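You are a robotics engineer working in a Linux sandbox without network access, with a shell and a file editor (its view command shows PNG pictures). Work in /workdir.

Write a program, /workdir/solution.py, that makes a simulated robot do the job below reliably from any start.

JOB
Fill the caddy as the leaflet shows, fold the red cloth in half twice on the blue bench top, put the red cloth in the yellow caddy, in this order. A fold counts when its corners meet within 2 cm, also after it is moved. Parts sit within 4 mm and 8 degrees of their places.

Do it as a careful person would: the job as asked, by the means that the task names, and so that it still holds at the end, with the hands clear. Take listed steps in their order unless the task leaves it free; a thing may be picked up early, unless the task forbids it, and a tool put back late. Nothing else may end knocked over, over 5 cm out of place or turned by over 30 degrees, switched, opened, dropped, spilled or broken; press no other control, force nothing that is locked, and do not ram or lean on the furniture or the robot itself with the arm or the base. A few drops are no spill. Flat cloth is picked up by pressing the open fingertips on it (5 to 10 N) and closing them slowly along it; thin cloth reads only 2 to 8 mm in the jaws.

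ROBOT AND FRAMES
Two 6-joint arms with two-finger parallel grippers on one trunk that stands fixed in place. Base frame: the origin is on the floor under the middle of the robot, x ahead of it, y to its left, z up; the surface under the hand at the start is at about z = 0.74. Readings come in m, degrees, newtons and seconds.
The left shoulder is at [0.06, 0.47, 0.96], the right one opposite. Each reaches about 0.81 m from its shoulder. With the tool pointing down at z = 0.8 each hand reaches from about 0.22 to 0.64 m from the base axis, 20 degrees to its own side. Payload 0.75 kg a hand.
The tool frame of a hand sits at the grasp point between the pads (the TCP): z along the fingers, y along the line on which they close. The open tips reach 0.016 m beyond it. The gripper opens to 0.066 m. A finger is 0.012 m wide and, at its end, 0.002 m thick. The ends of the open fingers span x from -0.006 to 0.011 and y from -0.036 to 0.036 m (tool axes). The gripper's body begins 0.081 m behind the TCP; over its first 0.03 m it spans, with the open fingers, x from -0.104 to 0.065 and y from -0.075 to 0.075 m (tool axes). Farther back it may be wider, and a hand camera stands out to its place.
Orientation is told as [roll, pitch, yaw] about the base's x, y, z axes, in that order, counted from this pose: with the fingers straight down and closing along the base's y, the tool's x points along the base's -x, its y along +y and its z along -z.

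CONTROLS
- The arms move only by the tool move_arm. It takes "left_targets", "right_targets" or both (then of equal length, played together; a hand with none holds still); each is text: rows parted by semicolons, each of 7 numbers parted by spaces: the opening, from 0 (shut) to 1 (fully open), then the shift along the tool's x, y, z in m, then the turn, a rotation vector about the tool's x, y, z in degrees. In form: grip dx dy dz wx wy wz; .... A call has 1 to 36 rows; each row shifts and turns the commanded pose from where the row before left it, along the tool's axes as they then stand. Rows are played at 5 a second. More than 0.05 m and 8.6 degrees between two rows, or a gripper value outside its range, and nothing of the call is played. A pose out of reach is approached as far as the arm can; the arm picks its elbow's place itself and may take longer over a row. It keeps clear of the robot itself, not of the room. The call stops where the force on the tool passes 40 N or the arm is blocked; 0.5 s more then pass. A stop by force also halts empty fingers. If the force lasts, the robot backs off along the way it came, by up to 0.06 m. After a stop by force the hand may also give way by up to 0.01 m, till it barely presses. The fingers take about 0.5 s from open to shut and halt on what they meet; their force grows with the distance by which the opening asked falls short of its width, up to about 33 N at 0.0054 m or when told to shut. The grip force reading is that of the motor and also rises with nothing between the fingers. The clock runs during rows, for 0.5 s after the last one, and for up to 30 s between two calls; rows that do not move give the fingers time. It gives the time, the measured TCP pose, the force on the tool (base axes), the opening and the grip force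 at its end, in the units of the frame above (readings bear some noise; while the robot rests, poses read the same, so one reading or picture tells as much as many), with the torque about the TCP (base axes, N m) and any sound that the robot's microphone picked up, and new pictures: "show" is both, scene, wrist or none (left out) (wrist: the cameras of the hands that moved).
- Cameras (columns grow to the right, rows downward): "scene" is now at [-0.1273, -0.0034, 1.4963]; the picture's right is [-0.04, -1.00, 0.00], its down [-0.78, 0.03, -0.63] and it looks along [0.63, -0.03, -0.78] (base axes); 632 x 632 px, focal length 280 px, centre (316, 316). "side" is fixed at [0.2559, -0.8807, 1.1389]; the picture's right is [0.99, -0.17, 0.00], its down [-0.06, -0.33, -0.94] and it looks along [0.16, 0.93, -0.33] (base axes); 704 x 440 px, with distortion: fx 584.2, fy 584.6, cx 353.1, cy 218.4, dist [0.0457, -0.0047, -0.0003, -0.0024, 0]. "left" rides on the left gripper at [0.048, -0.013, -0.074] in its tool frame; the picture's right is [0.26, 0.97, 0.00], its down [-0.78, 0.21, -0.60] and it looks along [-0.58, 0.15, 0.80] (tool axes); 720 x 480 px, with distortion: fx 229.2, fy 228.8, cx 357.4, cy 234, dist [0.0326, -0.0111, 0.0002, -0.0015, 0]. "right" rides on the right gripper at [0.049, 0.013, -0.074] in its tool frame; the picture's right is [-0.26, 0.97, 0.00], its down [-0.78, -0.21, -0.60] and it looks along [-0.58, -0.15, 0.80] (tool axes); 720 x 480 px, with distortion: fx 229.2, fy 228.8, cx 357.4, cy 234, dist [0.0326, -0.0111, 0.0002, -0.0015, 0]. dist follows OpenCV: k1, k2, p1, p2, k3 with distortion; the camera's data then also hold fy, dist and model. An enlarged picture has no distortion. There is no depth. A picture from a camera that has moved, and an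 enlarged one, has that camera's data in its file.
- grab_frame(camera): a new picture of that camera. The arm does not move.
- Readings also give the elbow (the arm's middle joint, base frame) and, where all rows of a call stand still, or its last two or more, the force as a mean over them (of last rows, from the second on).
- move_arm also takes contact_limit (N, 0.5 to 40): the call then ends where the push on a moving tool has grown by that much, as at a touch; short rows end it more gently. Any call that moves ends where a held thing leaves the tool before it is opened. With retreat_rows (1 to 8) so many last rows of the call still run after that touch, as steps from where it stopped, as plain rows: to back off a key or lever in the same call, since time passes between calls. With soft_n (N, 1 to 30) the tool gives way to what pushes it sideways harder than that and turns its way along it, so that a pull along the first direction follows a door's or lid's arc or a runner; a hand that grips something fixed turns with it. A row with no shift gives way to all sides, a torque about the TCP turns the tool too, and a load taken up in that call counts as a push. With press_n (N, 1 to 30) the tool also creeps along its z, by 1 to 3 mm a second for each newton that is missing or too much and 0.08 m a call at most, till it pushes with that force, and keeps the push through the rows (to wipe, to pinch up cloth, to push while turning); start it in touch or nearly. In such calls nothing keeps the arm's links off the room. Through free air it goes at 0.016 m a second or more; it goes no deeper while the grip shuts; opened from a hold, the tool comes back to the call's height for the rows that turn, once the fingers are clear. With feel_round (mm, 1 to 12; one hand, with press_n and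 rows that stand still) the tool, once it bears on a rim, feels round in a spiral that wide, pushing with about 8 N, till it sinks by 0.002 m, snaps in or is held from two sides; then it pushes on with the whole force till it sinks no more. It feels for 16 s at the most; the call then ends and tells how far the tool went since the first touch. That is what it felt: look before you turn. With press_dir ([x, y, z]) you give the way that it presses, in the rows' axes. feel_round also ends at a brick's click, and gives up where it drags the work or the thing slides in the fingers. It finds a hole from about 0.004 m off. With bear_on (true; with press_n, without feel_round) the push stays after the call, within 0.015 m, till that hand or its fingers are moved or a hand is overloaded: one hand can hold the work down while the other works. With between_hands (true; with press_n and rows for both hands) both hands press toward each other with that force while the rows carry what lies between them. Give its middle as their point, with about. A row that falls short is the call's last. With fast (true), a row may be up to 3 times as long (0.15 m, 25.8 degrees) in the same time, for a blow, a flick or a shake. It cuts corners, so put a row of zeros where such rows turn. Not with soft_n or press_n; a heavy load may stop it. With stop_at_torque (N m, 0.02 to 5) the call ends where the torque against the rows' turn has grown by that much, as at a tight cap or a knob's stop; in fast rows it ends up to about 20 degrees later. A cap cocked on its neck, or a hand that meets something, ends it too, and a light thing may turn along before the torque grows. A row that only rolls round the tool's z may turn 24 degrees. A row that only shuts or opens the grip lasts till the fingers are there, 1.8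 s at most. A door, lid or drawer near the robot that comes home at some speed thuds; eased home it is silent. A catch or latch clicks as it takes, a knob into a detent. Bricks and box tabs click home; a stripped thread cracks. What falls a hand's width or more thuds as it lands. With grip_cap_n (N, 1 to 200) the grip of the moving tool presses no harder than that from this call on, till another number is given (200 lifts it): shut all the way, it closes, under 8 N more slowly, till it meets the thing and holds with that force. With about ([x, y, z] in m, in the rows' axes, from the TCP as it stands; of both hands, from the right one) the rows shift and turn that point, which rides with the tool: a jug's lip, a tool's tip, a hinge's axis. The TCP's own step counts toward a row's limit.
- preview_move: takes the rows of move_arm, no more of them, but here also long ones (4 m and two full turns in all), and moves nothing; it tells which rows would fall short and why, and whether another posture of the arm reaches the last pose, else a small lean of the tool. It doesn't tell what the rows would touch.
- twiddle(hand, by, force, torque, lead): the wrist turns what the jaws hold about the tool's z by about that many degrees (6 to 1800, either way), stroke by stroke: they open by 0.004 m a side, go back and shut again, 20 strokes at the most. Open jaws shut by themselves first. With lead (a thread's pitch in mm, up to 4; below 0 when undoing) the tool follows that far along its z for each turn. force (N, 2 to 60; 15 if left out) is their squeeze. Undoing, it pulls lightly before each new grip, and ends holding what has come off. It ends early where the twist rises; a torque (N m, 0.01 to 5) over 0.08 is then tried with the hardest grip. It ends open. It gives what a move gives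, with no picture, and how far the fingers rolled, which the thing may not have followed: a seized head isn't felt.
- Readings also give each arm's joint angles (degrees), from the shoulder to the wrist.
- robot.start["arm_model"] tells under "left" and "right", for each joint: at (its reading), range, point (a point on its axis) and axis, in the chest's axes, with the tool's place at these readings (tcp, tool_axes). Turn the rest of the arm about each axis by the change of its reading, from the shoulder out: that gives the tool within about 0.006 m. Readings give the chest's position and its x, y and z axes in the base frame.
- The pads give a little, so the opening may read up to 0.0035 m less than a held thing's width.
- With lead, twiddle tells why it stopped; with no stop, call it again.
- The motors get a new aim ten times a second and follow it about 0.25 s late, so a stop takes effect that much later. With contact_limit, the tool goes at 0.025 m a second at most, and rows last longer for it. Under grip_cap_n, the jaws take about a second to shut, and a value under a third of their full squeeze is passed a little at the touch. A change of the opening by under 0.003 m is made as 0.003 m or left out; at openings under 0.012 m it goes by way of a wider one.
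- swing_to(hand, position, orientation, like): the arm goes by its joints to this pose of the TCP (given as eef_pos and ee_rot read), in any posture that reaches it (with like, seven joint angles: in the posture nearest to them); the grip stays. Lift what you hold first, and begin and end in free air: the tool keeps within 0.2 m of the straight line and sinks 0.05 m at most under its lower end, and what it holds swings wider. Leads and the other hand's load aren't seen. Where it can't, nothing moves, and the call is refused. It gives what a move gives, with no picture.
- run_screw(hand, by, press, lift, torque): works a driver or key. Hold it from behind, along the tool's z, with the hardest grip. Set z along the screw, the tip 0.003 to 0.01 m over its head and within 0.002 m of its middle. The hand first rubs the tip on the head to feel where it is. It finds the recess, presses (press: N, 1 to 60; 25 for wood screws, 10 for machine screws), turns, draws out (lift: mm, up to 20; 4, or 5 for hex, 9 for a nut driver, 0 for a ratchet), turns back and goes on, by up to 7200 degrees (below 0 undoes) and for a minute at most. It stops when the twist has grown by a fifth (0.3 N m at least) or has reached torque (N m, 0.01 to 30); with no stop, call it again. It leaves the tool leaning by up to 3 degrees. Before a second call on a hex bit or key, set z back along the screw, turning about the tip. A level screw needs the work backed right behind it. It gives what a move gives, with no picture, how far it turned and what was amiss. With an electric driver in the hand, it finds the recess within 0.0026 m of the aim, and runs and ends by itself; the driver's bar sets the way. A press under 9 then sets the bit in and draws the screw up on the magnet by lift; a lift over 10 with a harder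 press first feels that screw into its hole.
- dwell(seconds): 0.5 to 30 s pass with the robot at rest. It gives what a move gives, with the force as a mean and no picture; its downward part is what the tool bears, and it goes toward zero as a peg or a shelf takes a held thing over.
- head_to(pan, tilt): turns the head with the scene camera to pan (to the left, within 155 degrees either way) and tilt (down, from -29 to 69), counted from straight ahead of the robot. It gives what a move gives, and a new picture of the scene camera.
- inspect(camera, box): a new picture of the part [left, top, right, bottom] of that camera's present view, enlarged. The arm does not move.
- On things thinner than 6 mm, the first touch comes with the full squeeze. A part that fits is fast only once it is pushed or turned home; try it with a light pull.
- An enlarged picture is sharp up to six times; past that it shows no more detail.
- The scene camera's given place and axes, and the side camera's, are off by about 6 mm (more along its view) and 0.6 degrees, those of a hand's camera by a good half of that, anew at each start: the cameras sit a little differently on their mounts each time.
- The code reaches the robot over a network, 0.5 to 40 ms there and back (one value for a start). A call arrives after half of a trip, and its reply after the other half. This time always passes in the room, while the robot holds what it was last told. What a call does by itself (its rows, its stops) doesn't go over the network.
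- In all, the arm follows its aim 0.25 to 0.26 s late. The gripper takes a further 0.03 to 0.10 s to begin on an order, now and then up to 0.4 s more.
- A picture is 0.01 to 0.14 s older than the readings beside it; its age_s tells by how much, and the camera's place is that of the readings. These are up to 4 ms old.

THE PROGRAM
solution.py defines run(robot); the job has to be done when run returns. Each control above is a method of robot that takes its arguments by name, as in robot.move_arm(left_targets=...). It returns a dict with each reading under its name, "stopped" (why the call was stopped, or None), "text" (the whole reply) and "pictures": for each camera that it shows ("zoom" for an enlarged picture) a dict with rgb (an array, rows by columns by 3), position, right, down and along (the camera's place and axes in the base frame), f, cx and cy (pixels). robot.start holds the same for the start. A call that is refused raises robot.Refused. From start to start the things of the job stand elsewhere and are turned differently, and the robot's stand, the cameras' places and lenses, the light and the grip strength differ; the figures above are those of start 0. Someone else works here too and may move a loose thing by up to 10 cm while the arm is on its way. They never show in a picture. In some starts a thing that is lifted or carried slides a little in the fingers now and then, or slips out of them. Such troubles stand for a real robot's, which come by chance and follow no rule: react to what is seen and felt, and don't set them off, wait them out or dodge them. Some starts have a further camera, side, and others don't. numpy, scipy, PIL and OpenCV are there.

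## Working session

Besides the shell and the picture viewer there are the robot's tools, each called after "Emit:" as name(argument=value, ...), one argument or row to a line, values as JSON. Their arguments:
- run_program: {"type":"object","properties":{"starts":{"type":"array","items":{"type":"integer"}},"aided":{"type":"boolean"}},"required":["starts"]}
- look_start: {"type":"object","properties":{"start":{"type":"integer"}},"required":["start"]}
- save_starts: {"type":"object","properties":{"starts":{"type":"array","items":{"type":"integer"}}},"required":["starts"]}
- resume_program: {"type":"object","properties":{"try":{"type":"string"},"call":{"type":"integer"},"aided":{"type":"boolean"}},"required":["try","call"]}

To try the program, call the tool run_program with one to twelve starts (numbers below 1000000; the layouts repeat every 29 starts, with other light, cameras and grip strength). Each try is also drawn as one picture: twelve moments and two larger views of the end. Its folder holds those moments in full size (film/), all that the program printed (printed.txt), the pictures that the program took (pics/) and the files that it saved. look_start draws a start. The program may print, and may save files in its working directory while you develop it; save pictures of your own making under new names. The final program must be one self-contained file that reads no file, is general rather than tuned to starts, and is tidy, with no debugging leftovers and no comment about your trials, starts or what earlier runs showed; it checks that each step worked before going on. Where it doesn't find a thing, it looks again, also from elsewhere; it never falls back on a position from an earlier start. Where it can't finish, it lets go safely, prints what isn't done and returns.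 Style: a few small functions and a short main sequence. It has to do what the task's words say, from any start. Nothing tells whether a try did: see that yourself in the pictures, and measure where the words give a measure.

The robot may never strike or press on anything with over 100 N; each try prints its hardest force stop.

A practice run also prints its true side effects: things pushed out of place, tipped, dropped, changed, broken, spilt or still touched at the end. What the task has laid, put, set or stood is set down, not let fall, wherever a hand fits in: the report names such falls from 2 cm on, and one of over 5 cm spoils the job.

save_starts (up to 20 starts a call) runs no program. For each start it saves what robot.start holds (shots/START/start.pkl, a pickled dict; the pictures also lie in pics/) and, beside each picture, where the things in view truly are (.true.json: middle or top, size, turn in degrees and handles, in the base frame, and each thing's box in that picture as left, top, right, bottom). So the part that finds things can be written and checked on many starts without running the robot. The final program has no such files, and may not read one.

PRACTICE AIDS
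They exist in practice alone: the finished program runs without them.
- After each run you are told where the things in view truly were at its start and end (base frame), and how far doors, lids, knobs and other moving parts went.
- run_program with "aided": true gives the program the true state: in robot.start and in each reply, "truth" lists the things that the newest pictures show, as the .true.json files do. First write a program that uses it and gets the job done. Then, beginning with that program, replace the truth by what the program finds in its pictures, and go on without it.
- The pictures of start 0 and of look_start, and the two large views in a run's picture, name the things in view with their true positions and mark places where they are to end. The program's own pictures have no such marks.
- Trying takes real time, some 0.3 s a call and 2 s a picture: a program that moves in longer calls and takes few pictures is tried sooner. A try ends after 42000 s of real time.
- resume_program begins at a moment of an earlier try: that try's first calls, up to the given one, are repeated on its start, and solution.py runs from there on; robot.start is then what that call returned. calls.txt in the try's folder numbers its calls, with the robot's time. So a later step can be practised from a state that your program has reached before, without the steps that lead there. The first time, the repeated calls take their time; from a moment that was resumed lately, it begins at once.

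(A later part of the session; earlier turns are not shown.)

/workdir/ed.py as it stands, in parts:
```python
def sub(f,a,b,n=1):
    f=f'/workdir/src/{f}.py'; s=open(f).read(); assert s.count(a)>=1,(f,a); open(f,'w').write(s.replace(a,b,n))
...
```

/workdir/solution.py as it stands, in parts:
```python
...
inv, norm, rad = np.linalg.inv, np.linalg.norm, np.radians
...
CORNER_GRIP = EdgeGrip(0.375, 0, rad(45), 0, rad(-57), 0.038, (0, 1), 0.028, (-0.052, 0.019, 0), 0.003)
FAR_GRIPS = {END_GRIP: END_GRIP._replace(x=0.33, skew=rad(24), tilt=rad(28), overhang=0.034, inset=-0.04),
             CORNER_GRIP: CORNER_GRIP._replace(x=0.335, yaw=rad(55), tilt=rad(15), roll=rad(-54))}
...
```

```bash
cd /workdir && cat src/g_main.py src/e_haul.py
```

```text
# ---------------------------------------------------------------- the job

def withdraw(cell):
    """Let go safely: what a hand holds is lowered first."""
    for arm in cell.arms:
        with contextlib.suppress(Trouble, cell.robot.Refused):
            drop = (arm.tip() if arm.held is None else (arm.hand() @ arm.held)[:3, 3])[2] - BENCH - 0.01
            if arm.grip == 0 and arm.reading("finger_gap") > 0.001 and drop > 0.01:
                arm.move(arm.eased(shifted(arm.hand(), -UP * drop)), contact_limit=15)
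        with contextlib.suppress(Trouble, cell.robot.Refused):
            arm.held = None
            arm.jaws(max(arm.grip, 0.7))
            if arm.tip()[2] < BENCH + 0.15:
                rise(arm)


def persist(cell, step, *arguments, till=None):
    """Take a step with the cloth, and anew after a mishap; `till` looks whether it has worked."""
    for _ in range(3):
        try:
            outcome = step(cell, *arguments)
            if till is None:
                return outcome
        except Trouble as trouble:
            print(f"{trouble}; trying again")
            withdraw(cell)
        if till and till():
            return
    raise Trouble(f"the step '{step.__name__.replace('_', ' ')}' doesn't work")


def halved(cell, size, side):
    """Whether the cloth, which had that depth and width, is now half as long on one side."""
    cloth = see_cloth(cell)
    seen = np.array([cloth.depth, cloth.width])
    if np.abs(seen - size / (1 + np.eye(2)[side])).max() < 0.035:
        return True
    if np.abs(seen - size).max() < 0.045:
        return False
    raise Trouble("the cloth is out of shape")


def in_bay(cell):
    """Whether the cloth lies in the caddy's bay."""
    cloth = see_cloth(cell)
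    cloth_truth(cell,'bay',F=cell.caddy@frame(origin=BAY)) #DEV
    return norm((apply(inv(cell.caddy), cloth.middle) - BAY)[:2]) < 0.07


def make_room(cell):
    """Slide the caddy to the right where it would keep the right hand from the cloth."""
    overview(cell)
    cell.home = cell.caddy
    if right_limit(cell) > 0.08:
        haul(cell, [shifted(cell.home, EY * (limit - right_limit(cell))) for limit in (0.02, 0.04, 0.06, 0.07, 0.08)], 0.018)


def fold(cell):
    make_room(cell)
    flat = see_cloth(cell)
    size = np.array([flat.depth, flat.width])
    persist(cell, first_fold, flat.depth, till=lambda: halved(cell, size, 0))
    cell.more=dict(size=size,home=cell.home); save(cell,'fold1') #DEV
    persist(cell, second_fold, persist(cell, Brink, END_GRIP), till=lambda: halved(cell, size / (2, 1), 1))


def put_away(cell):
    """Slide the caddy within the left hand's reach, and lay the cloth in it."""
    haul(cell, BERTHS, 0.018)
    cell.left.doubt[range(12, 15), range(12, 15)] += 0.008 ** 2
    calibrate(cell.left)
    errors = cell.left.errors
    persist(cell, turn_cloth)
    cell.more=dict(home=cell.home,errors=errors); save(cell,'turned') #DEV
    persist(cell, lay_in, persist(cell, Brink, CORNER_GRIP), errors, till=lambda: in_bay(cell))


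def slide_back(cell):
    if cell.home is not None:
        haul(cell, [cell.home], 0.026)


def check(cell):
    """Look it all over; a part that has left its hole is put back."""
    missing = [part.name for part in PARTS if not (seated(cell, part) or stow(cell, part))] + ["cloth"] * (not in_bay(cell))
    if missing:
        raise Trouble(f"not seen in the caddy: {', '.join(missing)}")


def run(robot):
    cell = Cell(robot)
    todo = {"fill the caddy": fill, "fold the cloth": fold, "put the cloth in the caddy": put_away,
            "slide the caddy back": slide_back, "check it all": check}
    try:
        _note(robot.start) #DEV
        survey(cell)
        if TRUTH: cell.G=to_scene(cell) #DEV
        for arm in cell.arms:
            calibrate(arm)
            arm.park()
        for name, step in list(todo.items()):
            step(cell)
            del todo[name]
            save(cell,step.__name__) #DEV
        print("The job is done.")
    except Exception as trouble:
        import traceback; print(traceback.format_exc()[-900:]) #DEV
        withdraw(cell)
            slide_back(cell)
            todo.pop("slide the caddy back", None)
        print(f"Stopped, because {trouble}. Not done: {', '.join(todo)}.")
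# ---------------------------------------------------------------- sliding the caddy

BERTHS = [on_bench(point) for point in ((0.385, -0.125), (0.37, -0.13), (0.35, -0.135))]   # the left hand reaches the bay there
PIVOT = frame(origin=(0.06, 0, 0))  # the filled caddy turns most readily about this point
WALL_GRIPS = np.array([             # in the caddy's frame; none leans over the parts
    tip_pose((x, y, 0.013 + 0.008 * np.sin(tilt)), yaw, tilt)
    for xs, ys, yaws, tilts in [([-0.128], (-0.08, 0, 0.06), (90, -90), (0, 15, 30)),
                                ((-0.085, -0.04), (-0.122, 0.122), [0], (0, 15, 30)),
                                ([-0.04], (-0.122, 0.122), [180], [0]), ([-0.08], (-0.122, 0.122), [180], (0, 15))]
    for x, y, yaw, tilt in itertools.product(xs, ys, rad(yaws), rad(tilts))])


def find_clutter(cell):
    """Points of the bench that something other than the filled caddy covers."""
    view = overview(cell)
    covered = np.float32(colours(view) != "bench")
    own = [caddy_corners(cell.caddy, 0.008), *(corners_round(part, seat(cell.caddy, part), 0.005) for part in PARTS)]
    for points in own:
        view.blank(covered, points)
    points = np.array(list(itertools.product(np.arange(0.18, 0.76, 0.01), np.arange(-0.8, 0.3, 0.01), [BENCH])))
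    return points[sample(cv2.blur(covered, (5, 5)), view.pixel(points)[None])[0] > 0.6]


def swept(route, clutter):
    """How many points of the clutter the caddy meets in these poses."""
    return (np.abs(apply_each(inv(route), clutter[None])[0, ..., :2]) < 0.145).all(-1).any(0).sum()


def routes(start, goal):
    """Ways for the caddy, as poses a short step apart: its pivot goes by a third place, and it turns on the way."""
    (first, last), yaw = ((pose @ PIVOT)[:2, 3] for pose in (start, goal)), heading(start[:, 0])
    spin = heading((inv(start) @ goal)[:, 0])
    right, left = sorted((first[1], last[1]))
    places = [first, last, *itertools.product((0.38, 0.42, 0.46, 0.5), (right - 0.04, (right + left) / 2, left + 0.1))]
    spins = [spin] if abs(spin) < rad(140) else [spin, spin - 2 * np.pi * np.sign(spin)]
    for spin, via, share in itertools.product(spins, places, (0, 0.5, 1)):
        stops, steps = np.array([[*first, yaw], [*via, yaw + spin * share], [*last, yaw + spin]]), []
        for a, b in itertools.pairwise(stops):
            steps += list(np.linspace(a, b, int(np.ceil(norm((b - a) / [0.02, 0.02, rad(7)]))), endpoint=False))
        yield np.array([on_bench(step, step[2]) @ inv(PIVOT) for step in steps + [stops[-1]]])


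def grip_costs(arm, route):
    """For each step of a route and each wall grip: how hard it wrings the fingers; inf where the arm can't follow."""
    hands = route[:, None] @ WALL_GRIPS
    points, wrists = hands[..., :3, 3], hands[..., :3, 3] - WRIST * hands[..., :3, 2]
    stretch, outward = norm(wrists - arm.shoulder, axis=-1), unit((wrists - arm.shoulder)[..., :2])
    lean, spin = ((hands[..., :2, 2] * outward).sum(-1), np.cross(hands[..., :3, 1], UP)[..., :2])
    fine = ((0.22 + 0.5 * lean < stretch) & (stretch < 0.575) & ((spin * outward).sum(-1) > np.cos(rad(150)))
            & (np.minimum(points, (points + wrists) / 2)[..., 0] > 0.29))
    weights = apply_each(route, np.array([[[0.04, 0, 0]]]))[0, :, 0]
    shifts, turns = np.diff(weights, axis=0), np.diff(np.unwrap([heading(pose[:, 0]) for pose in route]))
    lengths = np.hypot(norm(shifts, axis=1), 0.1 * turns)[:, None]
    torques = 0.1 ** 2 * turns[:, None] + np.cross(weights[1:, None] - points[1:], shifts[:, None])[..., 2]
    return np.where(fine[1:] & fine[:-1], lengths * (1 + np.abs(lean[1:]) + (torques / lengths / 0.08) ** 4), np.inf)


def plan_haul(cell, route, clutter):
    """The cost of a route with its best grips, the first of these with its arm, and the part of the route that it serves."""
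    grips = list(itertools.product((cell.right, cell.left), WALL_GRIPS))
    totals, lasts = np.zeros(len(grips)), np.zeros(len(grips), int)
    for costs in np.c_[grip_costs(cell.right, route), 1.5 * grip_costs(cell.left, route)][::-1]:
        change = totals > totals.min() + 0.5
        totals, lasts = costs + np.where(change, totals.min() + 0.5, totals), np.where(change, 1, lasts + 1)
    return totals.min() + 0.05 * swept(route, clutter), *grips[totals.argmin()], route[:lasts[totals.argmin()] + 1]


def haul(cell, goals, within):
    """Slide the caddy by its wall to the clearest of some poses, till its corners are about that near their places."""
    clutter = find_clutter(cell)
    goal = min(goals, key=lambda goal: swept(goal[None], clutter))
    print('goal',goal[:2,3],[swept(g[None],clutter) for g in goals]) #DEV
    for slack in np.linspace(0, 0.014, 8):
        if norm(gap(cell.caddy, goal) * np.repeat([1, 0.11], 3)) < within + slack:
            return
        cost, arm, grip, route = min((plan_haul(cell, route, clutter) for route in routes(cell.caddy, goal)),
                                     key=lambda plan: plan[0])
        print('haul',arm.side,round(cost,2),len(route),grip[:3,3],np.degrees([heading(grip[:,1])-np.pi/2,np.arccos(-grip[2,2])]).round(),route[-1][:2,3],round(np.degrees(heading(route[-1][:,0])))) #DEV
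        if cost == np.inf:
            break
        try:
            slide_by_wall(arm, route @ grip)
        except Trouble as trouble:
            print(f"{trouble}; trying again")
        arm.jaws(0.2, 0.3)
        arm.move(arm.raised(arm.hand(), 0.04), arm.raised(arm.hand(), 0.15), step=0.02)
        survey(cell)
        caddy_truth(cell,route[-1]) #DEV
    raise Trouble("the caddy doesn't slide to its place")


def slide_by_wall(arm, hands):
    """Pinch the caddy's wall with the first of these poses and go slowly through the others, bearing some weight.
    The caddy lags in its turn, which wrings the fingers apart; the hand makes up for that at the end."""
    arm.swing(arm.raised(hands[0], 0.16))
    arm.jaws(0.3)
    arm.doubt[[12, 13], [12, 13]] += 0.003 ** 2
    arm.sight(fit_caddy, 40, 0.025)
    arm.move(arm.raised(hands[0], 0.04))
    arm.settle(arm.raised(hands[0], 0.025), 0.003)
    arm.move(hands[0], step=0.008)
    arm.jaws(0.22, 0.16, 0.1, 0, 0, grip_cap_n=200)
    say(arm,'wall',hands[0]) #DEV
    wall = arm.reading("finger_gap")
    if not 0.002 < wall < 0.009:
        raise Trouble("the fingers missed the caddy's wall")
    arm.move(*(shifted(blend(a, b, share), UP * 0.004) for a, b in itertools.pairwise(hands) for share in (1 / 3, 2 / 3, 1)))
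    say(arm,'hauled',hands[-1]) #DEV
    lag = np.sign(gap(arm.hand(), hands[-1])[5]) * min((arm.reading("finger_gap") - wall) / 0.014, rad(15))
    if abs(lag) > rad(3):
        arm.move(*(arm.eased(leaned(shifted(hands[-1], UP * 0.004), UP * lag * share)) for share in np.linspace(0.2, 1, 5)))
        say(arm,f'led {np.degrees(lag):.0f}',hands[-1]) #DEV
```

```bash
cd /workdir && python3 - <<'E'
from ed import *
sub('f_fold',"tilt=rad(28), overhang=0.034, inset=-0.04)","tilt=rad(28), inset=-0.04)")
E
cat src/x_resume.py; cat queue.txt; : > queue.txt; ./mkf.sh; cat sm.py | head -50; tail -20 solution.py
```

```text
_run=run
def run(robot):
    if robot.start['time_s']<1: return _run(robot)
    cell,kw=again(robot)
    for a in cell.arms: a.grip=1
    V.update(kw.get('V',{}))
    try: exec(kw['do'])
    except Exception:
        import traceback; print(traceback.format_exc()[-600:])
[('151_start4', {'file': 'fold', 'do': 'put_away(cell); save(cell,"put_away"); slide_back(cell); check(cell); print("The job is done.")', 'V': {}}), ('151_start33', {'file': 'fold', 'do': 'put_away(cell); save(cell,"put_away"); slide_back(cell); check(cell); print("The job is done.")', 'V': {}}), ('151_start62', {'file': 'fold', 'do': 'put_away(cell); save(cell,"put_away"); slide_back(cell); check(cell); print("The job is done.")', 'V': {}}), ('151_start91', {'file': 'fold', 'do': 'put_away(cell); save(cell,"put_away"); slide_back(cell); check(cell); print("The job is done.")', 'V': {}})]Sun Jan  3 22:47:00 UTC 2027
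# sm.py run: one summary per try
import sys,glob,re
for d in sorted(glob.glob(f'runs/{sys.argv[1]}_*'),key=lambda d:int(d.split('start')[1])):
    L=open(d+'/log.txt').read().split('\n'); k=int(d.split('start')[1]); o=[]; last=None; hauls=0
    for l in L:
        if l.startswith('C '): last=l
        S=lambda: re.search(r' S (\d+)',last)[1]
        if l.startswith('stood'): o.append('~'+l.split()[1][:2]+l.split()[-1][:-1])
        elif l.startswith('felt-in'): o.append('%'+l.split()[1][:2]+('+' if float(l.split()[2])<12 else '-'))
        elif l.startswith('SAVE fill'): o.append('FILL@%d'%float(l.split()[2]))
        elif l.startswith('Q '): o.append('Q'+'/'.join(re.findall(r'=(-?\d+)',l)))
        elif l.startswith('SAVE fold1'): o.append('f1:'+'/'.join(re.search(r'pairs (\d+) (\d+)',last).groups()))
        elif l.startswith('F fold2'): o.append('d'+re.search(r' d (\[.*?\])',l)[1].replace(' ',''))
        elif l.startswith('SAVE fold '): o.append('f2:'+S())
        elif l.startswith('haul '): o.append('h')
        elif l.startswith('brink') and 'f2' in ''.join(o): o.append('turn:'+S())
        elif l.startswith(('C hang','C laid','C in')): o.append(l.split()[1]+':'+S())
        elif l.startswith('C bay'): o.append('bay:'+S()+re.search(r"'inF', (\[.*?\])",l.split("'inF', ")[0]+"'inF', "+'[0]')[1][:0])
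        elif l.startswith('STOP') and 'sank' not in l: o.append('{'+l[5:45]+'}')
        elif 'trying again' in l: o.append('<'+l.split(';')[0][4:50]+'>')
        elif l.startswith(('Stopped','The job')): o.append(l.split('. Not')[0][:70])
    print(k,'L%d'%(k%29),re.sub(r'( h\b)+',lambda m:' %dh'%(len(m[0])//2),' '.join(o)))
            step(cell)
            del todo[name]
            save(cell,step.__name__) #DEV
        print("The job is done.")
    except Exception as trouble:
        import traceback; print(traceback.format_exc()[-900:]) #DEV
        withdraw(cell)
            slide_back(cell)
            todo.pop("slide the caddy back", None)
        print(f"Stopped, because {trouble}. Not done: {', '.join(todo)}.")
_run=run
def run(robot):
    if robot.start['time_s']<1: return _run(robot)
    cell,kw=again(robot)
    for a in cell.arms: a.grip=1
    V.update(kw.get('V',{}))
    try: exec(kw['do'])
    except Exception:
        import traceback; print(traceback.format_exc()[-600:])
```

Emit:
run_program(
  starts=[33,62,120,149,331,332,333,334,335,336,337,338],
  aided=true,
)

```text
start 33: the program ran to its end; ended at 998 s after 818 calls; force stops 0; side effects: none; picture: runs/153_start33/film.png
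truly, at the start (base frame, m): red capped bottle middle [0.252, -0.052, 0.782], turned -31.0 degrees; green capped bottle middle [0.256, 0.159, 0.782], turned 145.0 degrees; blue capped bottle middle [0.381, -0.259, 0.782], turned -142.0 degrees; purple capped bottle middle [0.441, 0.159, 0.782], turned 21.0 degrees; small spirit bottle middle [0.338, 0.136, 0.785], turned -162.0 degrees; thermometer case middle [0.622, 0.222, 0.807], turned -84.0 degrees; black labelling marker middle [0.617, 0.27, 0.807], turned -84.0 degrees; red cloth middle [0.404, 0.432, 0.741], its own corners [[0.226, 0.61, 0.741], [0.275, 0.23, 0.742], [0.573, 0.26, 0.741], [0.523, 0.638, 0.741]], 100% lying open; blue bench top top [0.56, 0.305, 0.74], turned -90.0 degrees; yellow caddy top [0.468, -0.044, 0.745], turned -177.0 degrees; yellow caddy middle [0.44, -0.045, 0.757], turned -177.0 degrees; pen stand middle [0.62, 0.246, 0.755], turned -84.0 degrees
truly, at the end (base frame, m): red capped bottle middle [0.349, 0.049, 0.787], turned -71.0 degrees; green capped bottle middle [0.349, 0.001, 0.787], turned 130.0 degrees; blue capped bottle middle [0.35, -0.046, 0.787], turned -128.0 degrees; purple capped bottle middle [0.35, -0.093, 0.787], turned 34.0 degrees; small spirit bottle middle [0.351, -0.13, 0.789], turned 172.0 degrees; thermometer case middle [0.369, -0.16, 0.807], turned -123.0 degrees; black labelling marker middle [0.334, -0.16, 0.808], turned -147.0 degrees; red cloth middle [0.474, -0.042, 0.753], its own corners [[0.543, -0.131, 0.751], [0.552, -0.112, 0.746], [0.547, -0.126, 0.748], [0.55, -0.121, 0.75]], 27% lying open; blue bench top top [0.56, 0.305, 0.74], turned -90.0 degrees; yellow caddy top [0.478, -0.049, 0.745], turned -179.0 degrees; blue cool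 pack middle [0.31, -0.705, 0.748], turned -6.0 degrees

start 62: the program ran to its end; ended at 1093 s after 892 calls; force stops 0; side effects: none; picture: runs/153_start62/film.png
truly, at the start (base frame, m): red capped bottle middle [0.252, -0.052, 0.782], turned -31.0 degrees; green capped bottle middle [0.256, 0.159, 0.782], turned 145.0 degrees; blue capped bottle middle [0.381, -0.259, 0.782], turned -142.0 degrees; purple capped bottle middle [0.441, 0.159, 0.782], turned 21.0 degrees; small spirit bottle middle [0.338, 0.136, 0.785], turned -162.0 degrees; thermometer case middle [0.622, 0.222, 0.807], turned -84.0 degrees; black labelling marker middle [0.617, 0.27, 0.807], turned -84.0 degrees; red cloth middle [0.404, 0.432, 0.741], its own corners [[0.226, 0.61, 0.741], [0.275, 0.23, 0.742], [0.573, 0.26, 0.741], [0.523, 0.638, 0.741]], 100% lying open; blue bench top top [0.56, 0.305, 0.74], turned -90.0 degrees; yellow caddy top [0.468, -0.044, 0.745], turned -177.0 degrees; yellow caddy middle [0.44, -0.045, 0.757], turned -177.0 degrees; pen stand middle [0.62, 0.246, 0.755], turned -84.0 degrees
truly, at the end (base frame, m): red capped bottle middle [0.338, 0.033, 0.787], turned -32.0 degrees; green capped bottle middle [0.346, -0.013, 0.787], turned 143.0 degrees; blue capped bottle middle [0.354, -0.06, 0.787], turned -105.0 degrees; purple capped bottle middle [0.363, -0.105, 0.787], turned 23.0 degrees; small spirit bottle middle [0.369, -0.142, 0.789], turned 179.0 degrees; thermometer case middle [0.392, -0.169, 0.807], turned -98.0 degrees; black labelling marker middle [0.358, -0.175, 0.808], turned -91.0 degrees; red cloth middle [0.473, -0.033, 0.754], its own corners [[0.556, -0.103, 0.751], [0.564, -0.089, 0.746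], [0.565, -0.106, 0.747], [0.558, -0.092, 0.75]], 27% lying open; blue bench top top [0.56, 0.305, 0.74], turned -90.0 degrees; yellow caddy top [0.481, -0.042, 0.745], turned -170.0 degrees; blue cool pack middle [0.31, -0.705, 0.748], turned -6.0 degrees

start 120: the program ran to its end; ended at 805 s after 684 calls; force stops 0; side effects: none; picture: runs/153_start120/film.png
truly, at the start (base frame, m): red capped bottle middle [0.252, -0.052, 0.782], turned -31.0 degrees; green capped bottle middle [0.256, 0.159, 0.782], turned 145.0 degrees; blue capped bottle middle [0.381, -0.259, 0.782], turned -142.0 degrees; purple capped bottle middle [0.441, 0.159, 0.782], turned 21.0 degrees; small spirit bottle middle [0.338, 0.136, 0.785], turned -162.0 degrees; thermometer case middle [0.622, 0.222, 0.807], turned -84.0 degrees; black labelling marker middle [0.617, 0.27, 0.807], turned -84.0 degrees; red cloth middle [0.404, 0.432, 0.741], its own corners [[0.226, 0.61, 0.741], [0.275, 0.23, 0.742], [0.573, 0.26, 0.741], [0.523, 0.638, 0.741]], 100% lying open; blue bench top top [0.56, 0.305, 0.74], turned -90.0 degrees; yellow caddy top [0.468, -0.044, 0.745], turned -177.0 degrees; yellow caddy middle [0.44, -0.045, 0.757], turned -177.0 degrees; pen stand middle [0.62, 0.246, 0.755], turned -84.0 degrees; leaflet middle [0.776, 0.413, 0.873], turned -86.0 degrees
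truly, at the end (base frame, m): red capped bottle middle [0.341, 0.047, 0.787], turned -39.0 degrees; green capped bottle middle [0.346, 0.001, 0.787], turned 131.0 degrees; blue capped bottle middle [0.351, -0.047, 0.787], turned -108.0 degrees; purple capped bottle middle [0.356, -0.093, 0.787], turned 73.0 degrees; small spirit bottle middle [0.36, -0.13, 0.789], turned 179.0 degrees; thermometer case middle [0.381, -0.157, 0.807], turned -129.0 degrees; black labelling marker middle [0.347, -0.161, 0.808], turned -134.0 degrees; red cloth middle [0.413, 0.669, 0.748], its own corners [[0.499, 0.594, 0.746], [0.495, 0.603, 0.741], [0.501, 0.593, 0.742], [0.5, 0.602, 0.745]], 27% lying open; blue bench top top [0.56, 0.305, 0.74], turned -90.0 degrees; yellow caddy top [0.479, -0.037, 0.745], turned -174.0 degrees; blue cool pack middle [0.31, -0.705, 0.748], turned -6.0 degrees

start 149: the program ran to its end; ended at 951 s after 783 calls; force stops 0; side effects: none; picture: runs/153_start149/film.png
truly, at the start (base frame, m): red capped bottle middle [0.252, -0.051, 0.782], turned -31.0 degrees; green capped bottle middle [0.256, 0.159, 0.782], turned 145.0 degrees; blue capped bottle middle [0.381, -0.259, 0.782], turned -142.0 degrees; purple capped bottle middle [0.441, 0.159, 0.782], turned 21.0 degrees; small spirit bottle middle [0.338, 0.137, 0.785], turned -162.0 degrees; thermometer case middle [0.622, 0.222, 0.807], turned -84.0 degrees; black labelling marker middle [0.617, 0.27, 0.807], turned -84.0 degrees; red cloth middle [0.404, 0.432, 0.741], its own corners [[0.226, 0.61, 0.741], [0.275, 0.23, 0.742], [0.573, 0.26, 0.741], [0.523, 0.638, 0.741]], 100% lying open; blue bench top top [0.56, 0.305, 0.74], turned -90.0 degrees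; yellow caddy top [0.468, -0.043, 0.745], turned -177.0 degrees; yellow caddy middle [0.44, -0.045, 0.757], turned -177.0 degrees; pen stand middle [0.62, 0.246, 0.755], turned -84.0 degrees; leaflet middle [0.776, 0.413, 0.873], turned -86.0 degrees
truly, at the end (base frame, m): red capped bottle middle [0.343, 0.023, 0.787], turned -37.0 degrees; green capped bottle middle [0.353, -0.024, 0.787], turned 147.0 degrees; blue capped bottle middle [0.363, -0.07, 0.787], turned -123.0 degrees; purple capped bottle middle [0.373, -0.116, 0.787], turned -22.0 degrees; small spirit bottle middle [0.38, -0.152, 0.789], turned 158.0 degrees; thermometer case middle [0.403, -0.178, 0.807], turned -134.0 degrees; black labelling marker middle [0.368, -0.185, 0.808], turned -134.0 degrees; red cloth middle [0.476, -0.043, 0.756], its own corners [[0.57, -0.104, 0.751], [0.567, -0.096, 0.746], [0.568, -0.109, 0.746], [0.57, -0.1, 0.75]], 25% lying open; blue bench top top [0.56, 0.305, 0.74], turned -90.0 degrees; yellow caddy top [0.489, -0.049, 0.745], turned -169.0 degrees; blue cool pack middle [0.31, -0.705, 0.748], turned -6.0 degrees

start 331: the program ran to its end; ended at 629 s after 586 calls; force stops 0; side effects: none; picture: runs/153_start331/film.png
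truly, at the start (base frame, m): red capped bottle middle [0.269, -0.446, 0.782], turned -63.0 degrees; green capped bottle middle [0.274, -0.356, 0.782], turned -107.0 degrees; blue capped bottle middle [0.263, -0.554, 0.782], turned -49.0 degrees; purple capped bottle middle [0.42, -0.227, 0.782], turned 9.0 degrees; small spirit bottle middle [0.35, -0.222, 0.785], turned 122.0 degrees; thermometer case middle [0.643, -0.229, 0.807], turned -94.0 degrees; black labelling marker middle [0.646, -0.181, 0.807], turned -94.0 degrees; red cloth middle [0.415, 0.072, 0.741], its own corners [[0.259, 0.269, 0.741], [0.263, -0.113, 0.742], [0.562, -0.119, 0.741], [0.558, 0.263, 0.741]], 100% lying open; blue bench top top [0.56, -0.095, 0.74], turned -90.0 degrees; yellow caddy top [0.467, -0.477, 0.745], turned 75.0 degrees; yellow caddy middle [0.474, -0.45, 0.757], turned 75.0 degrees; leaflet middle [0.682, 0.089, 0.873], turned -89.0 degrees; pen stand middle [0.645, -0.205, 0.755], turned -94.0 degrees
truly, at the end (base frame, m): red capped bottle middle [0.597, -0.411, 0.787], turned -25.0 degrees; green capped bottle middle [0.553, -0.394, 0.787], turned -83.0 degrees; blue capped bottle middle [0.509, -0.376, 0.787], turned -1.0 degrees; purple capped bottle middle [0.463, -0.359, 0.787], turned 4.0 degrees; small spirit bottle middle [0.428, -0.348, 0.789], turned 109.0 degrees; thermometer case middle [0.394, -0.354, 0.807], turned -99.0 degrees; black labelling marker middle [0.406, -0.321, 0.807], turned -98.0 degrees; red cloth middle [0.461, -0.491, 0.752], its own corners [[0.362, -0.538, 0.751], [0.366, -0.536, 0.746], [0.355, -0.534, 0.747], [0.362, -0.541, 0.75]], 28% lying open; blue bench top top [0.56, -0.095, 0.74], turned -90.0 degrees; yellow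 caddy top [0.459, -0.495, 0.745], turned 70.0 degrees; yellow caddy middle [0.468, -0.469, 0.757], turned 70.0 degrees

start 332: the program ran to its end; ended at 819 s after 699 calls; force stops 0; side effects: none; picture: runs/153_start332/film.png
truly, at the start (base frame, m): red capped bottle middle [0.283, -0.189, 0.782], turned -89.0 degrees; green capped bottle middle [0.312, -0.008, 0.782], turned -150.0 degrees; blue capped bottle middle [0.361, -0.354, 0.782], turned -113.0 degrees; purple capped bottle middle [0.32, -0.129, 0.782], turned 176.0 degrees; small spirit bottle middle [0.489, 0.019, 0.785], turned 104.0 degrees; thermometer case middle [0.65, 0.046, 0.807], turned -92.0 degrees; black labelling marker middle [0.651, 0.094, 0.807], turned -92.0 degrees; red cloth middle [0.447, 0.284, 0.741], its own corners [[0.285, 0.476, 0.741], [0.302, 0.094, 0.742], [0.6, 0.098, 0.741], [0.583, 0.479, 0.741]], 100% lying open; blue bench top top [0.61, 0.155, 0.74], turned -90.0 degrees; yellow caddy top [0.505, -0.122, 0.745], turned -90.0 degrees; yellow caddy middle [0.505, -0.15, 0.757], turned -90.0 degrees; pen stand middle [0.651, 0.07, 0.755], turned -92.0 degrees
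truly, at the end (base frame, m): red capped bottle middle [0.405, -0.242, 0.787], turned -105.0 degrees; green capped bottle middle [0.452, -0.24, 0.787], turned -178.0 degrees; blue capped bottle middle [0.499, -0.239, 0.787], turned -101.0 degrees; purple capped bottle middle [0.546, -0.237, 0.787], turned 151.0 degrees; small spirit bottle middle [0.583, -0.236, 0.789], turned 116.0 degrees; thermometer case middle [0.612, -0.218, 0.807], turned -166.0 degrees; black labelling marker middle [0.614, -0.253, 0.807], turned -145.0 degrees; red cloth middle [0.495, -0.116, 0.753], its own corners [[0.577, -0.038, 0.752], [0.559, -0.03, 0.746], [0.573, -0.033, 0.748], [0.567, -0.038, 0.749]], 26% lying open; blue bench top top [0.61, 0.155, 0.74], turned -90.0 degrees; yellow caddy top [0.5, -0.111, 0.745], turned -88.0 degrees; blue cool pack middle [0.36, -0.855, 0.748], turned -6.0 degrees

start 333: the program ran to its end; ended at 714 s after 655 calls; force stops 0; side effects: none; picture: runs/153_start333/film.png
truly, at the start (base frame, m): red capped bottle middle [0.285, -0.339, 0.782], turned -99.0 degrees; green capped bottle middle [0.22, -0.378, 0.782], turned 176.0 degrees; blue capped bottle middle [0.285, -0.238, 0.782], turned -159.0 degrees; purple capped bottle middle [0.408, -0.484, 0.782], turned 85.0 degrees; small spirit bottle middle [0.252, -0.16, 0.785], turned 67.0 degrees; thermometer case middle [0.606, -0.09, 0.807], turned -92.0 degrees; black labelling marker middle [0.608, -0.042, 0.807], turned -92.0 degrees; red cloth middle [0.387, 0.146, 0.741], its own corners [[0.242, 0.352, 0.741], [0.225, -0.031, 0.742], [0.523, -0.053, 0.741], [0.54, 0.328, 0.741]], 100% lying open; blue bench top top [0.56, 0.005, 0.74], turned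 -90.0 degrees; yellow caddy top [0.455, -0.272, 0.745], turned -90.0 degrees; yellow caddy middle [0.455, -0.3, 0.757], turned -90.0 degrees; pen stand middle [0.607, -0.066, 0.755], turned -92.0 degrees
truly, at the end (base frame, m): red capped bottle middle [0.363, -0.416, 0.787], turned -115.0 degrees; green capped bottle middle [0.41, -0.412, 0.787], turned 158.0 degrees; blue capped bottle middle [0.456, -0.411, 0.787], turned 175.0 degrees; purple capped bottle middle [0.503, -0.408, 0.787], turned 96.0 degrees; small spirit bottle middle [0.54, -0.405, 0.789], turned -30.0 degrees; thermometer case middle [0.569, -0.386, 0.807], turned -129.0 degrees; black labelling marker middle [0.571, -0.421, 0.807], turned -77.0 degrees; red cloth middle [0.451, -0.287, 0.751], its own corners [[0.522, -0.205, 0.751], [0.522, -0.204, 0.746], [0.533, -0.2, 0.747], [0.518, -0.204, 0.75]], 28% lying open; blue bench top top [0.56, 0.005, 0.74], turned -90.0 degrees; yellow caddy top [0.454, -0.282, 0.745], turned -87.0 degrees

start 334: the program ran to its end; ended at 674 s after 625 calls; force stops 0; side effects: none; picture: runs/153_start334/film.png
truly, at the start (base frame, m): red capped bottle middle [0.269, -0.39, 0.782], turned 78.0 degrees; green capped bottle middle [0.504, -0.156, 0.782], turned 27.0 degrees; blue capped bottle middle [0.258, -0.124, 0.782], turned -127.0 degrees; purple capped bottle middle [0.266, -0.27, 0.782], turned -100.0 degrees; small spirit bottle middle [0.333, -0.142, 0.785], turned -177.0 degrees; thermometer case middle [0.601, -0.099, 0.807], turned -97.0 degrees; black labelling marker middle [0.606, -0.051, 0.807], turned -97.0 degrees; red cloth middle [0.405, 0.165, 0.741], its own corners [[0.226, 0.342, 0.741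], [0.277, -0.037, 0.742], [0.574, -0.007, 0.741], [0.524, 0.372, 0.741]], 100% lying open; blue bench top top [0.56, 0.005, 0.74], turned -90.0 degrees; yellow caddy top [0.47, -0.416, 0.745], turned 52.0 degrees; yellow caddy middle [0.487, -0.394, 0.757], turned 52.0 degrees; pen stand middle [0.603, -0.075, 0.755], turned -97.0 degrees
truly, at the end (base frame, m): red capped bottle middle [0.622, -0.383, 0.787], turned 64.0 degrees; green capped bottle middle [0.584, -0.352, 0.787], turned 9.0 degrees; blue capped bottle middle [0.548, -0.322, 0.787], turned -169.0 degrees; purple capped bottle middle [0.512, -0.292, 0.787], turned -105.0 degrees; small spirit bottle middle [0.483, -0.27, 0.789], turned 170.0 degrees; thermometer case middle [0.449, -0.266, 0.807], turned -91.0 degrees; black labelling marker middle [0.47, -0.238, 0.807], turned -111.0 degrees; red cloth middle [0.469, -0.411, 0.754], its own corners [[0.36, -0.422, 0.751], [0.368, -0.434, 0.746], [0.357, -0.424, 0.746], [0.367, -0.43, 0.75]], 25% lying open; blue bench top top [0.56, 0.005, 0.74], turned -90.0 degrees; yellow caddy top [0.464, -0.419, 0.745], turned 51.0 degrees

start 335: the program ran to its end; ended at 688 s after 600 calls; force stops 0; side effects: none; picture: runs/153_start335/film.png
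truly, at the start (base frame, m): red capped bottle middle [0.245, -0.377, 0.782], turned -179.0 degrees; green capped bottle middle [0.29, -0.186, 0.782], turned -55.0 degrees; blue capped bottle middle [0.268, -0.467, 0.782], turned 67.0 degrees; purple capped bottle middle [0.285, -0.256, 0.782], turned -70.0 degrees; small spirit bottle middle [0.296, -0.33, 0.785], turned 51.0 degrees; thermometer case middle [0.594, -0.124, 0.807], turned -88.0 degrees; black labelling marker middle [0.593, -0.076, 0.807], turned -88.0 degrees; red cloth middle [0.383, 0.118, 0.741], its own corners [[0.239, 0.324, 0.741], [0.221, -0.058, 0.742], [0.518, -0.081, 0.741], [0.537, 0.3, 0.741]], 100% lying open; blue bench top top [0.56, 0.005, 0.74], turned -90.0 degrees; yellow caddy top [0.521, -0.32, 0.745], turned -121.0 degrees; yellow caddy middle [0.507, -0.344, 0.757], turned -121.0 degrees; pen stand middle [0.593, -0.1, 0.755], turned -88.0 degrees; leaflet middle [0.765, 0.106, 0.873], turned -94.0 degrees
truly, at the end (base frame, m): red capped bottle middle [0.375, -0.378, 0.787], turned 169.0 degrees; green capped bottle middle [0.414, -0.402, 0.787], turned -88.0 degrees; blue capped bottle middle [0.455, -0.426, 0.787], turned 71.0 degrees; purple capped bottle middle [0.496, -0.449, 0.787], turned -109.0 degrees; small spirit bottle middle [0.527, -0.467, 0.789], turned 50.0 degrees; thermometer case middle [0.562, -0.467, 0.807], turned -161.0 degrees; black labelling marker middle [0.545, -0.497, 0.807], turned -126.0 degrees; red cloth middle [0.514, -0.321, 0.752], its own corners [[0.618, -0.291, 0.751], [0.614, -0.286, 0.746], [0.627, -0.297, 0.746], [0.619, -0.29, 0.75]], 28% lying open; blue bench top top [0.56, 0.005, 0.74], turned -90.0 degrees; yellow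 caddy top [0.524, -0.317, 0.745], turned -120.0 degrees

start 336: the program ran to its end; ended at 781 s after 679 calls; force stops 0; side effects: none; picture: runs/153_start336/film.png
truly, at the start (base frame, m): red capped bottle middle [0.284, -0.278, 0.782], turned 172.0 degrees; green capped bottle middle [0.231, 0.011, 0.782], turned -156.0 degrees; blue capped bottle middle [0.329, -0.41, 0.782], turned 44.0 degrees; purple capped bottle middle [0.265, -0.171, 0.782], turned 130.0 degrees; small spirit bottle middle [0.48, -0.023, 0.785], turned 166.0 degrees; thermometer case middle [0.608, 0.017, 0.807], turned -90.0 degrees; black labelling marker middle [0.608, 0.065, 0.807], turned -90.0 degrees; red cloth middle [0.415, 0.232, 0.741], its own corners [[0.245, 0.417, 0.741], [0.277, 0.036, 0.742], [0.576, 0.052, 0.741], [0.544, 0.433, 0.741]], 100% lying open; blue bench top top [0.56, 0.105, 0.74], turned -90.0 degrees; yellow caddy top [0.455, -0.172, 0.745], turned -90.0 degrees; yellow caddy middle [0.455, -0.2, 0.757], turned -90.0 degrees; pen stand middle [0.608, 0.041, 0.755], turned -90.0 degrees
truly, at the end (base frame, m): red capped bottle middle [0.374, -0.298, 0.787], turned 170.0 degrees; green capped bottle middle [0.421, -0.291, 0.787], turned 168.0 degrees; blue capped bottle middle [0.467, -0.285, 0.787], turned 57.0 degrees; purple capped bottle middle [0.515, -0.277, 0.787], turned 98.0 degrees; small spirit bottle middle [0.551, -0.27, 0.789], turned 176.0 degrees; thermometer case middle [0.578, -0.248, 0.807], turned -136.0 degrees; black labelling marker middle [0.583, -0.283, 0.807], turned -114.0 degrees; red cloth middle [0.451, -0.157, 0.752], its own corners [[0.52, -0.078, 0.764], [0.524, -0.076, 0.746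], [0.528, -0.073, 0.748], [0.521, -0.073, 0.75]], 28% lying open; blue bench top top [0.56, 0.105, 0.74], turned -90.0 degrees; yellow caddy top [0.453, -0.157, 0.745], turned -81.0 degrees; blue cool pack middle [0.31, -0.905, 0.748], turned -6.0 degrees

start 337: the program ran to its end; ended at 788 s after 708 calls; force stops 0; side effects: none; picture: runs/153_start337/film.png
truly, at the start (base frame, m): red capped bottle middle [0.262, -0.442, 0.782], turned -156.0 degrees; green capped bottle middle [0.267, -0.274, 0.782], turned 77.0 degrees; blue capped bottle middle [0.276, -0.057, 0.782], turned 17.0 degrees; purple capped bottle middle [0.418, -0.019, 0.782], turned -122.0 degrees; small spirit bottle middle [0.265, -0.355, 0.785], turned -49.0 degrees; thermometer case middle [0.607, 0.036, 0.807], turned -89.0 degrees; black labelling marker middle [0.605, 0.084, 0.807], turned -89.0 degrees; red cloth middle [0.407, 0.264, 0.741], its own corners [[0.26, 0.468, 0.741], [0.247, 0.086, 0.742], [0.545, 0.067, 0.741], [0.558, 0.448, 0.741]], 100% lying open; blue bench top top [0.56, 0.105, 0.74], turned -90.0 degrees; yellow caddy top [0.531, -0.277, 0.745], turned 139.0 degrees; yellow caddy middle [0.51, -0.259, 0.757], turned 139.0 degrees; pen stand middle [0.606, 0.06, 0.755], turned -89.0 degrees
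truly, at the end (base frame, m): red capped bottle middle [0.513, -0.115, 0.787], turned 174.0 degrees; green capped bottle middle [0.481, -0.148, 0.787], turned 52.0 degrees; blue capped bottle middle [0.447, -0.18, 0.787], turned -40.0 degrees; purple capped bottle middle [0.414, -0.213, 0.787], turned -109.0 degrees; small spirit bottle middle [0.387, -0.239, 0.789], turned -39.0 degrees; thermometer case middle [0.379, -0.274, 0.807], turned -125.0 degrees; black labelling marker middle [0.355, -0.248, 0.807], turned -125.0 degrees; red cloth middle [0.528, -0.265, 0.754], its own corners [[0.528, -0.376, 0.751], [0.537, -0.37, 0.746], [0.529, -0.376, 0.747], [0.531, -0.369, 0.749]], 26% lying open; blue bench top top [0.56, 0.105, 0.74], turned -90.0 degrees; yellow caddy top [0.534, -0.275, 0.745], turned 135.0 degrees; blue cool pack middle [0.31, -0.905, 0.748], turned -6.0 degrees

start 338: the program ran to its end; ended at 686 s after 588 calls; force stops 0; side effects: none; picture: runs/153_start338/film.png
truly, at the start (base frame, m): red capped bottle middle [0.289, -0.35, 0.782], turned 92.0 degrees; green capped bottle middle [0.371, -0.133, 0.782], turned 115.0 degrees; blue capped bottle middle [0.24, -0.276, 0.782], turned -91.0 degrees; purple capped bottle middle [0.265, -0.432, 0.782], turned -9.0 degrees; small spirit bottle middle [0.232, -0.227, 0.785], turned -100.0 degrees; thermometer case middle [0.604, -0.099, 0.807], turned -100.0 degrees; black labelling marker middle [0.612, -0.052, 0.807], turned -100.0 degrees; red cloth middle [0.418, 0.088, 0.741], its own corners [[0.254, 0.279, 0.741], [0.274, -0.103, 0.742], [0.573, -0.097, 0.741], [0.553, 0.285, 0.741]], 100% lying open; blue bench top top [0.56, 0.005, 0.74],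 turned -90.0 degrees; yellow caddy top [0.509, -0.32, 0.745], turned -172.0 degrees; yellow caddy middle [0.481, -0.324, 0.757], turned -172.0 degrees; pen stand middle [0.608, -0.076, 0.755], turned -100.0 degrees
truly, at the end (base frame, m): red capped bottle middle [0.366, -0.243, 0.787], turned 133.0 degrees; green capped bottle middle [0.373, -0.289, 0.787], turned 136.0 degrees; blue capped bottle middle [0.38, -0.335, 0.787], turned -114.0 degrees; purple capped bottle middle [0.386, -0.383, 0.787], turned -8.0 degrees; small spirit bottle middle [0.392, -0.419, 0.789], turned -138.0 degrees; thermometer case middle [0.414, -0.445, 0.807], turned -70.0 degrees; black labelling marker middle [0.381, -0.452, 0.808], turned -47.0 degrees; red cloth middle [0.508, -0.321, 0.751], its own corners [[0.593, -0.386, 0.753], [0.6, -0.379, 0.746], [0.599, -0.397, 0.746], [0.598, -0.381, 0.75]], 29% lying open; blue bench top top [0.56, 0.005, 0.74], turned -90.0 degrees; yellow caddy top [0.507, -0.321, 0.745], turned -171.0 degrees
```

```bash
cd /workdir; python3 sm.py 153 | sed -E 's/\{[^}]*\}//g'; cat > S.py <<'E'
import sys,re,itertools,numpy as np
E
tail -70 runs/153_start120/log.txt | cut -c1-260
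```

```text
33 L4 ~pu0 ~th1 ~ma1 FILL@396 1h  Q0/-1 f1:13/12 d[-4,-2] f2:18 5h turn:20 hang:21 laid:21 in:24 bay:24 5h bay:22 The job is done.
62 L4 ~pu2 %sp- %sp+ ~th0 %th+ ~ma1 %ma+ FILL@456 1h  Q3/4  Q-1/28  Q-4/5 f1:14/13 d[-6,3] f2:17 4h turn:17 hang:17 laid:18 in:17 bay:17 2h bay:17 The job is done.
120 L4 ~pu2 ~th0 ~ma2 %ma+ FILL@385 1h  Q-4/0 f1:10/11 d[1,0] f2:12 4h <fingers missed the caddy's wall> 1h <fingers missed the caddy's wall> 1h <fingers missed the caddy's wall> 1h <fingers missed the caddy's wall> 1h <fingers missed the caddy's wall> 1h Stopped, because the caddy doesn't slide to its place
149 L4 ~pu1 %bl+ %gr+ ~th2 ~ma1 FILL@417 1h  Q-6/-2 f1:10/10 d[4,-2] f2:12 4h turn:12 hang:13 laid:12 in:10 bay:10 2h bay:13 The job is done.
331 L12 FILL@312  Q-3/0 f1:12/13 d[5,0] f2:14 1h turn:12 hang:13 laid:13 in:11 bay:11 1h bay:11 The job is done.
332 L13 ~th2 ~ma1 %ma+ FILL@394  Q-3/2 f1:14/15 d[-6,-7] f2:23 2h turn:22 hang:23 laid:24 in:22 bay:22 3h bay:21 The job is done.
333 L14 ~ma2 FILL@350   Q-1/0 f1:13/11 d[0,5] f2:13 2h turn:14 hang:13 laid:13 in:16 bay:16 1h bay:16 The job is done.
334 L15 ~ma1 FILL@336  Q-14/-1 f1:13/13 d[-2,-1] f2:16 1h turn:15 hang:17 laid:16 in:16 bay:16 1h bay:15 The job is done.
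335 L16 FILL@299  Q1/1 f1:12/11 d[2,2] f2:13 2h turn:14 hang:13 laid:14 in:14 bay:14 2h bay:17 The job is done.
336 L17 ~th0 ~ma2 %ma+ FILL@392  Q-3/-1 f1:12/13 d[0,5] f2:13 2h turn:12 hang:12 laid:10 in:19 bay:19 2h bay:19 The job is done.
337 L18 ~th1 ~ma0 FILL@378  Q15/6 f1:13/13 d[-1,-1] f2:13 2h turn:13 hang:14 laid:14 in:12 bay:12 2h bay:12 The job is done.
338 L19 FILL@297  Q3/3 f1:16/13 d[-4,2] f2:16 2h turn:16 hang:17 laid:17 in:21 bay:21 1h bay:18 The job is done.
drift [1, 1, 0] [3, 0, 0] 0.39
laid l t 602.9 [0.454 0.619 0.765] [-0.1  1.6 -0.8  0.4  0.2  0.1] F [-8.7, 1.5, 5.7] gap 0.0025 33.1
F laid [[-5, -380, 34], [-4, -378, 23], [-6, -381, 1], [-2, -391, 2]] d [0, 7] S 34 0.0025
F fold2 [[-9, -401, 6], [-5, -394, 5], [-9, -391, 1], [-7, -403, 2]] d [1, 0] S 12 0.0259
C see 610.2 [495, 603, 6] rel [[-4, 9, -5], [2, -1, -4], [1, 8, -1]] S 12 pairs 8 12 0.779 0.27 
  seen [[5, 6], [6, 5], [-1, 0], [17, 7]] box-own [-187, 156] [-130, -48] size [159, 187] 13
SAVE fold 611.0
over 199 0.3
goal [ 0.385 -0.125] [np.int64(0), np.int64(0), np.int64(29)]
haul right 2.85 5 [-0.043  0.122  0.029] [-180.    0.] [ 0.457 -0.098] -155
calib right 66 [ 0.4 -1.2  0.7  0.4 -0.3  0. ]
wall r t 621.9 [ 0.483 -0.278  0.767] [-2.   0.9 -1.9  0.1  0.4 -0.1] F [-1.3, -1.5, 4.7] gap 0.0036 33.1
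hauled r t 624.8 [ 0.55  -0.195  0.772] [ 3.5 -3.9  3.  -0.5 -0.2 -1.3] F [-16.6, -9.4, -2.0] gap 0.0036 33.3
caddy [ 0.467 -0.098] -157.0 off plan [11. -1. -2.] seen [-0. -0. -1.] [[1, -1, 0, 0], [1, 0, 0, 0], [2, -1, 0, 0], [0, -2, 0, 0], [2, 0, 0, 0], [2, 0, 0, 0], [2, -1, 0, 0]]
haul left 2.2 4 [-0.128 -0.086  0.032] [90. 30.] [ 0.468 -0.059] -139
calib left 133 [-7.9  0.4  1.5 -0.3 -0.8 -0.4]
wall l t 642.4 [0.552 0.028 0.768] [-0.2 -2.1 -4.  -0.1  0.2 -0.2] F [1.4, -0.7, 5.0] gap 0.0036 33.1
hauled l t 644.7 [0.504 0.087 0.769] [-5.5 -2.  -2.8  1.2  0.3 -2. ] F [11.5, -12.1, -9.1] gap 0.004 32.7
caddy [ 0.453 -0.055] -143.0 off plan [-16.   4.  -4.] seen [-0. -0. -0.] [[0, 0, 0, 0], [1, 1, 0, 0], [2, 0, 0, 0], [0, -1, 0, 0], [0, 1, 0, 0], [0, 0, 0, 0], [0, -1, 0, 1]]
haul left 1.28 18 [-0.128 -0.082  0.031] [90. 15.] [0.463 0.006] -78
calib left 133 [ 0.   0.6  0.  -0.1  0.1  0.1]
wall l t 661.9 [0.504 0.089 0.77 ] [-0.8  1.9 -1.5 -0.3  0.2 -0.1] F [-3.8, 2.1, 5.2] gap 0.0036 33.2
hauled l t 673.1 [0.353 0.114 0.775] [-2.6 -0.6  3.5  0.6  0.2 -1.7] F [-8.5, 13.2, 1.0] gap 0.0068 32.6
led 13 l t 674.6 [0.354 0.111 0.777] [-1.5 -4.   5.9 -0.2 -0.1 11.7] F [-9.8, 11.5, 0.2] gap 0.0086 32.8
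TEXT 676.5 left hand out of reach, approached as far as the arm can: row 1 (row 1: the arm can't take that pose from this posture; short by 0.0 m and 5.0 degrees)
caddy [ 0.443 -0.014] -87.0 off plan [-19. -20.  -9.] seen [-0.  0. -0.] [[0, 0, 0, 0], [0, 0, 0, 0], [1, 0, 0, 0], [1, -1, 0, 0], [0, 0, 0, 0], [1, 0, 0, 0], [0, -1, 0, 0]]
haul right 0.31 15 [-0.078 -0.122  0.031] [-180.   15.] [ 0.385 -0.125] 0
calib right 67 [-11.4  -5.2   9.8   0.   -0.2   0. ]
wall r t 693.4 [0.321 0.058 0.77 ] [ 3.1 -0.3 -1.4  0.2 -0.2 -0.1] F [2.3, 3.2, 3.3] gap 0.0 25.6
the fingers missed the caddy's wall; trying again
caddy [ 0.441 -0.013] -86.0 off plan [ 56. 112. -86.] seen [-0.  0. -0.] [[1, 0, 0, 0], [0, 0, 0, 0], [2, 0, 0, 0], [1, -2, 0, 0], [0, 1, 0, 0], [0, 0, 0, 0], [2, 0, 0, 0]]
haul right 0.3 15 [-0.043 -0.122  0.029] [-180.    0.] [ 0.385 -0.125] 0
calib right 79 [ 2.  -1.5  6.  -0.3  0.4  0.1]
wall r t 710.9 [0.319 0.022 0.77 ] [ 2.6  0.9  1.   0.4 -0.1 -0.4] F [-2.9, -6.3, 2.1] gap 0.0 25.4
the fingers missed the caddy's wall; trying again
caddy [ 0.438 -0.013] -86.0 off plan [ 53. 112. -86.] seen [-0. -0.  0.] [[-1, 0, 0, 0], [-1, 1, 0, 0], [0, 2, 0, 0], [0, 0, 0, 0], [-1, 1, 0, 0], [-1, 0, 0, 0], [0, 0, 0, 0]]
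haul right 0.25 15 [-0.043 -0.122  0.029] [-180.    0.] [ 0.385 -0.125] 0
calib right 78 [ 2.7  0.7  3.6 -0.3  0.5  0.1]
wall r t 729.7 [0.306 0.023 0.786] [-6.6  3.3 17.   0.6  0.4  0.3] F [-7.2, -10.2, 23.3] gap 0.0 25.2
the fingers missed the caddy's wall; trying again
caddy [ 0.441 -0.013] -87.0 off plan [ 56. 112. -87.] seen [0. 0. 0.] [[-1, -1, 0, 0], [-1, 0, 0, 0], [0, 0, 0, 0], [0, 0, 0, 0], [-1, -1, 0, 0], [0, -2, 0, 0], [0, -2, 0, 0]]
haul right 0.29 15 [-0.043 -0.122  0.029] [-180.    0.] [ 0.385 -0.125] 0
calib right 79 [ 3.1 -0.5  3.5 -0.1  0.6  0.1]
wall r t 747.2 [0.317 0.025 0.768] [-0.4  2.7 -1.1  0.5  0.   0.2] F [-2.2, -2.4, 3.1] gap 0.0 26.2
the fingers missed the caddy's wall; trying again
caddy [ 0.436 -0.012] -85.0 off plan [ 51. 113. -85.] seen [-0.  0. -0.] [[0, 1, 0, 0], [0, 0, 0, 0], [1, 0, 0, 0], [2, -1, 0, 0], [0, 1, 0, 0], [1, 0, 0, 0], [1, 1, 0, 0]]
haul right 0.24 15 [-0.043 -0.122  0.029] [-180.    0.] [ 0.385 -0.125] 0
calib right 78 [ 3.5 -1.4  3.5 -0.1  0.8  0.2]
wall r t 765.5 [0.305 0.025 0.787] [-5.6  4.7 17.8  1.2  0.1  0.4] F [-1.8, 0.6, 27.5] gap 0.0 26.0
the fingers missed the caddy's wall; trying again
caddy [ 0.441 -0.01 ] -86.0 off plan [ 56. 115. -86.] seen [ 0.  0. -0.] [[0, 0, 0, 0], [0, 0, 0, 0], [1, 1, 0, 0], [1, -1, 0, 0], [0, 1, 0, 0], [0, 0, 0, 0], [1, 0, 0, 0]]
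Traceback (most recent call last):
  File "solution.py", line 2097, in run
    step(cell)
    ~~~~^^^^^^
  File "solution.py", line 2064, in put_away
    haul(cell, BERTHS, 0.018)
    ~~~~^^^^^^^^^^^^^^^^^^^^^
  File "solution.py", line 1432, in haul
    raise Trouble("the caddy doesn't slide to its place")
<run_path>.Trouble: the caddy doesn't slide to its place

over 170 0.2
goal [ 0.438 -0.037] [np.int64(0)]
haul left 0.49 20 [-0.037 -0.122  0.029] [0. 0.] [ 0.438 -0.037] -177
calib left 140 [ 0.3 -0.   1.5  0.2  0.2  0.1]
wall l t 785.9 [0.316 0.021 0.766] [-1.   1.5 -2.6  0.6  0.2 -0. ] F [1.6, -4.4, 5.0] gap 0.0036 33.0
hauled l t 798.4 [0.474 0.094 0.774] [5.2 6.5 4.5 0.1 0.  1.9] F [-14.1, 16.0, -0.3] gap 0.004 33.2
caddy [ 0.449 -0.031] -174.0 off plan [11.  5.  3.] seen [-0. -0.  0.] [[0, 1, 0, 0], [0, 2, 0, 0], [0, 0, 0, 0], [0, 1, 0, 0], [0, 1, 0, 0], [0, 0, 0, 0], [-1, 0, 0, 0]]
Stopped, because the caddy doesn't slide to its place. Not done: put the cloth in the caddy, check it all.
```

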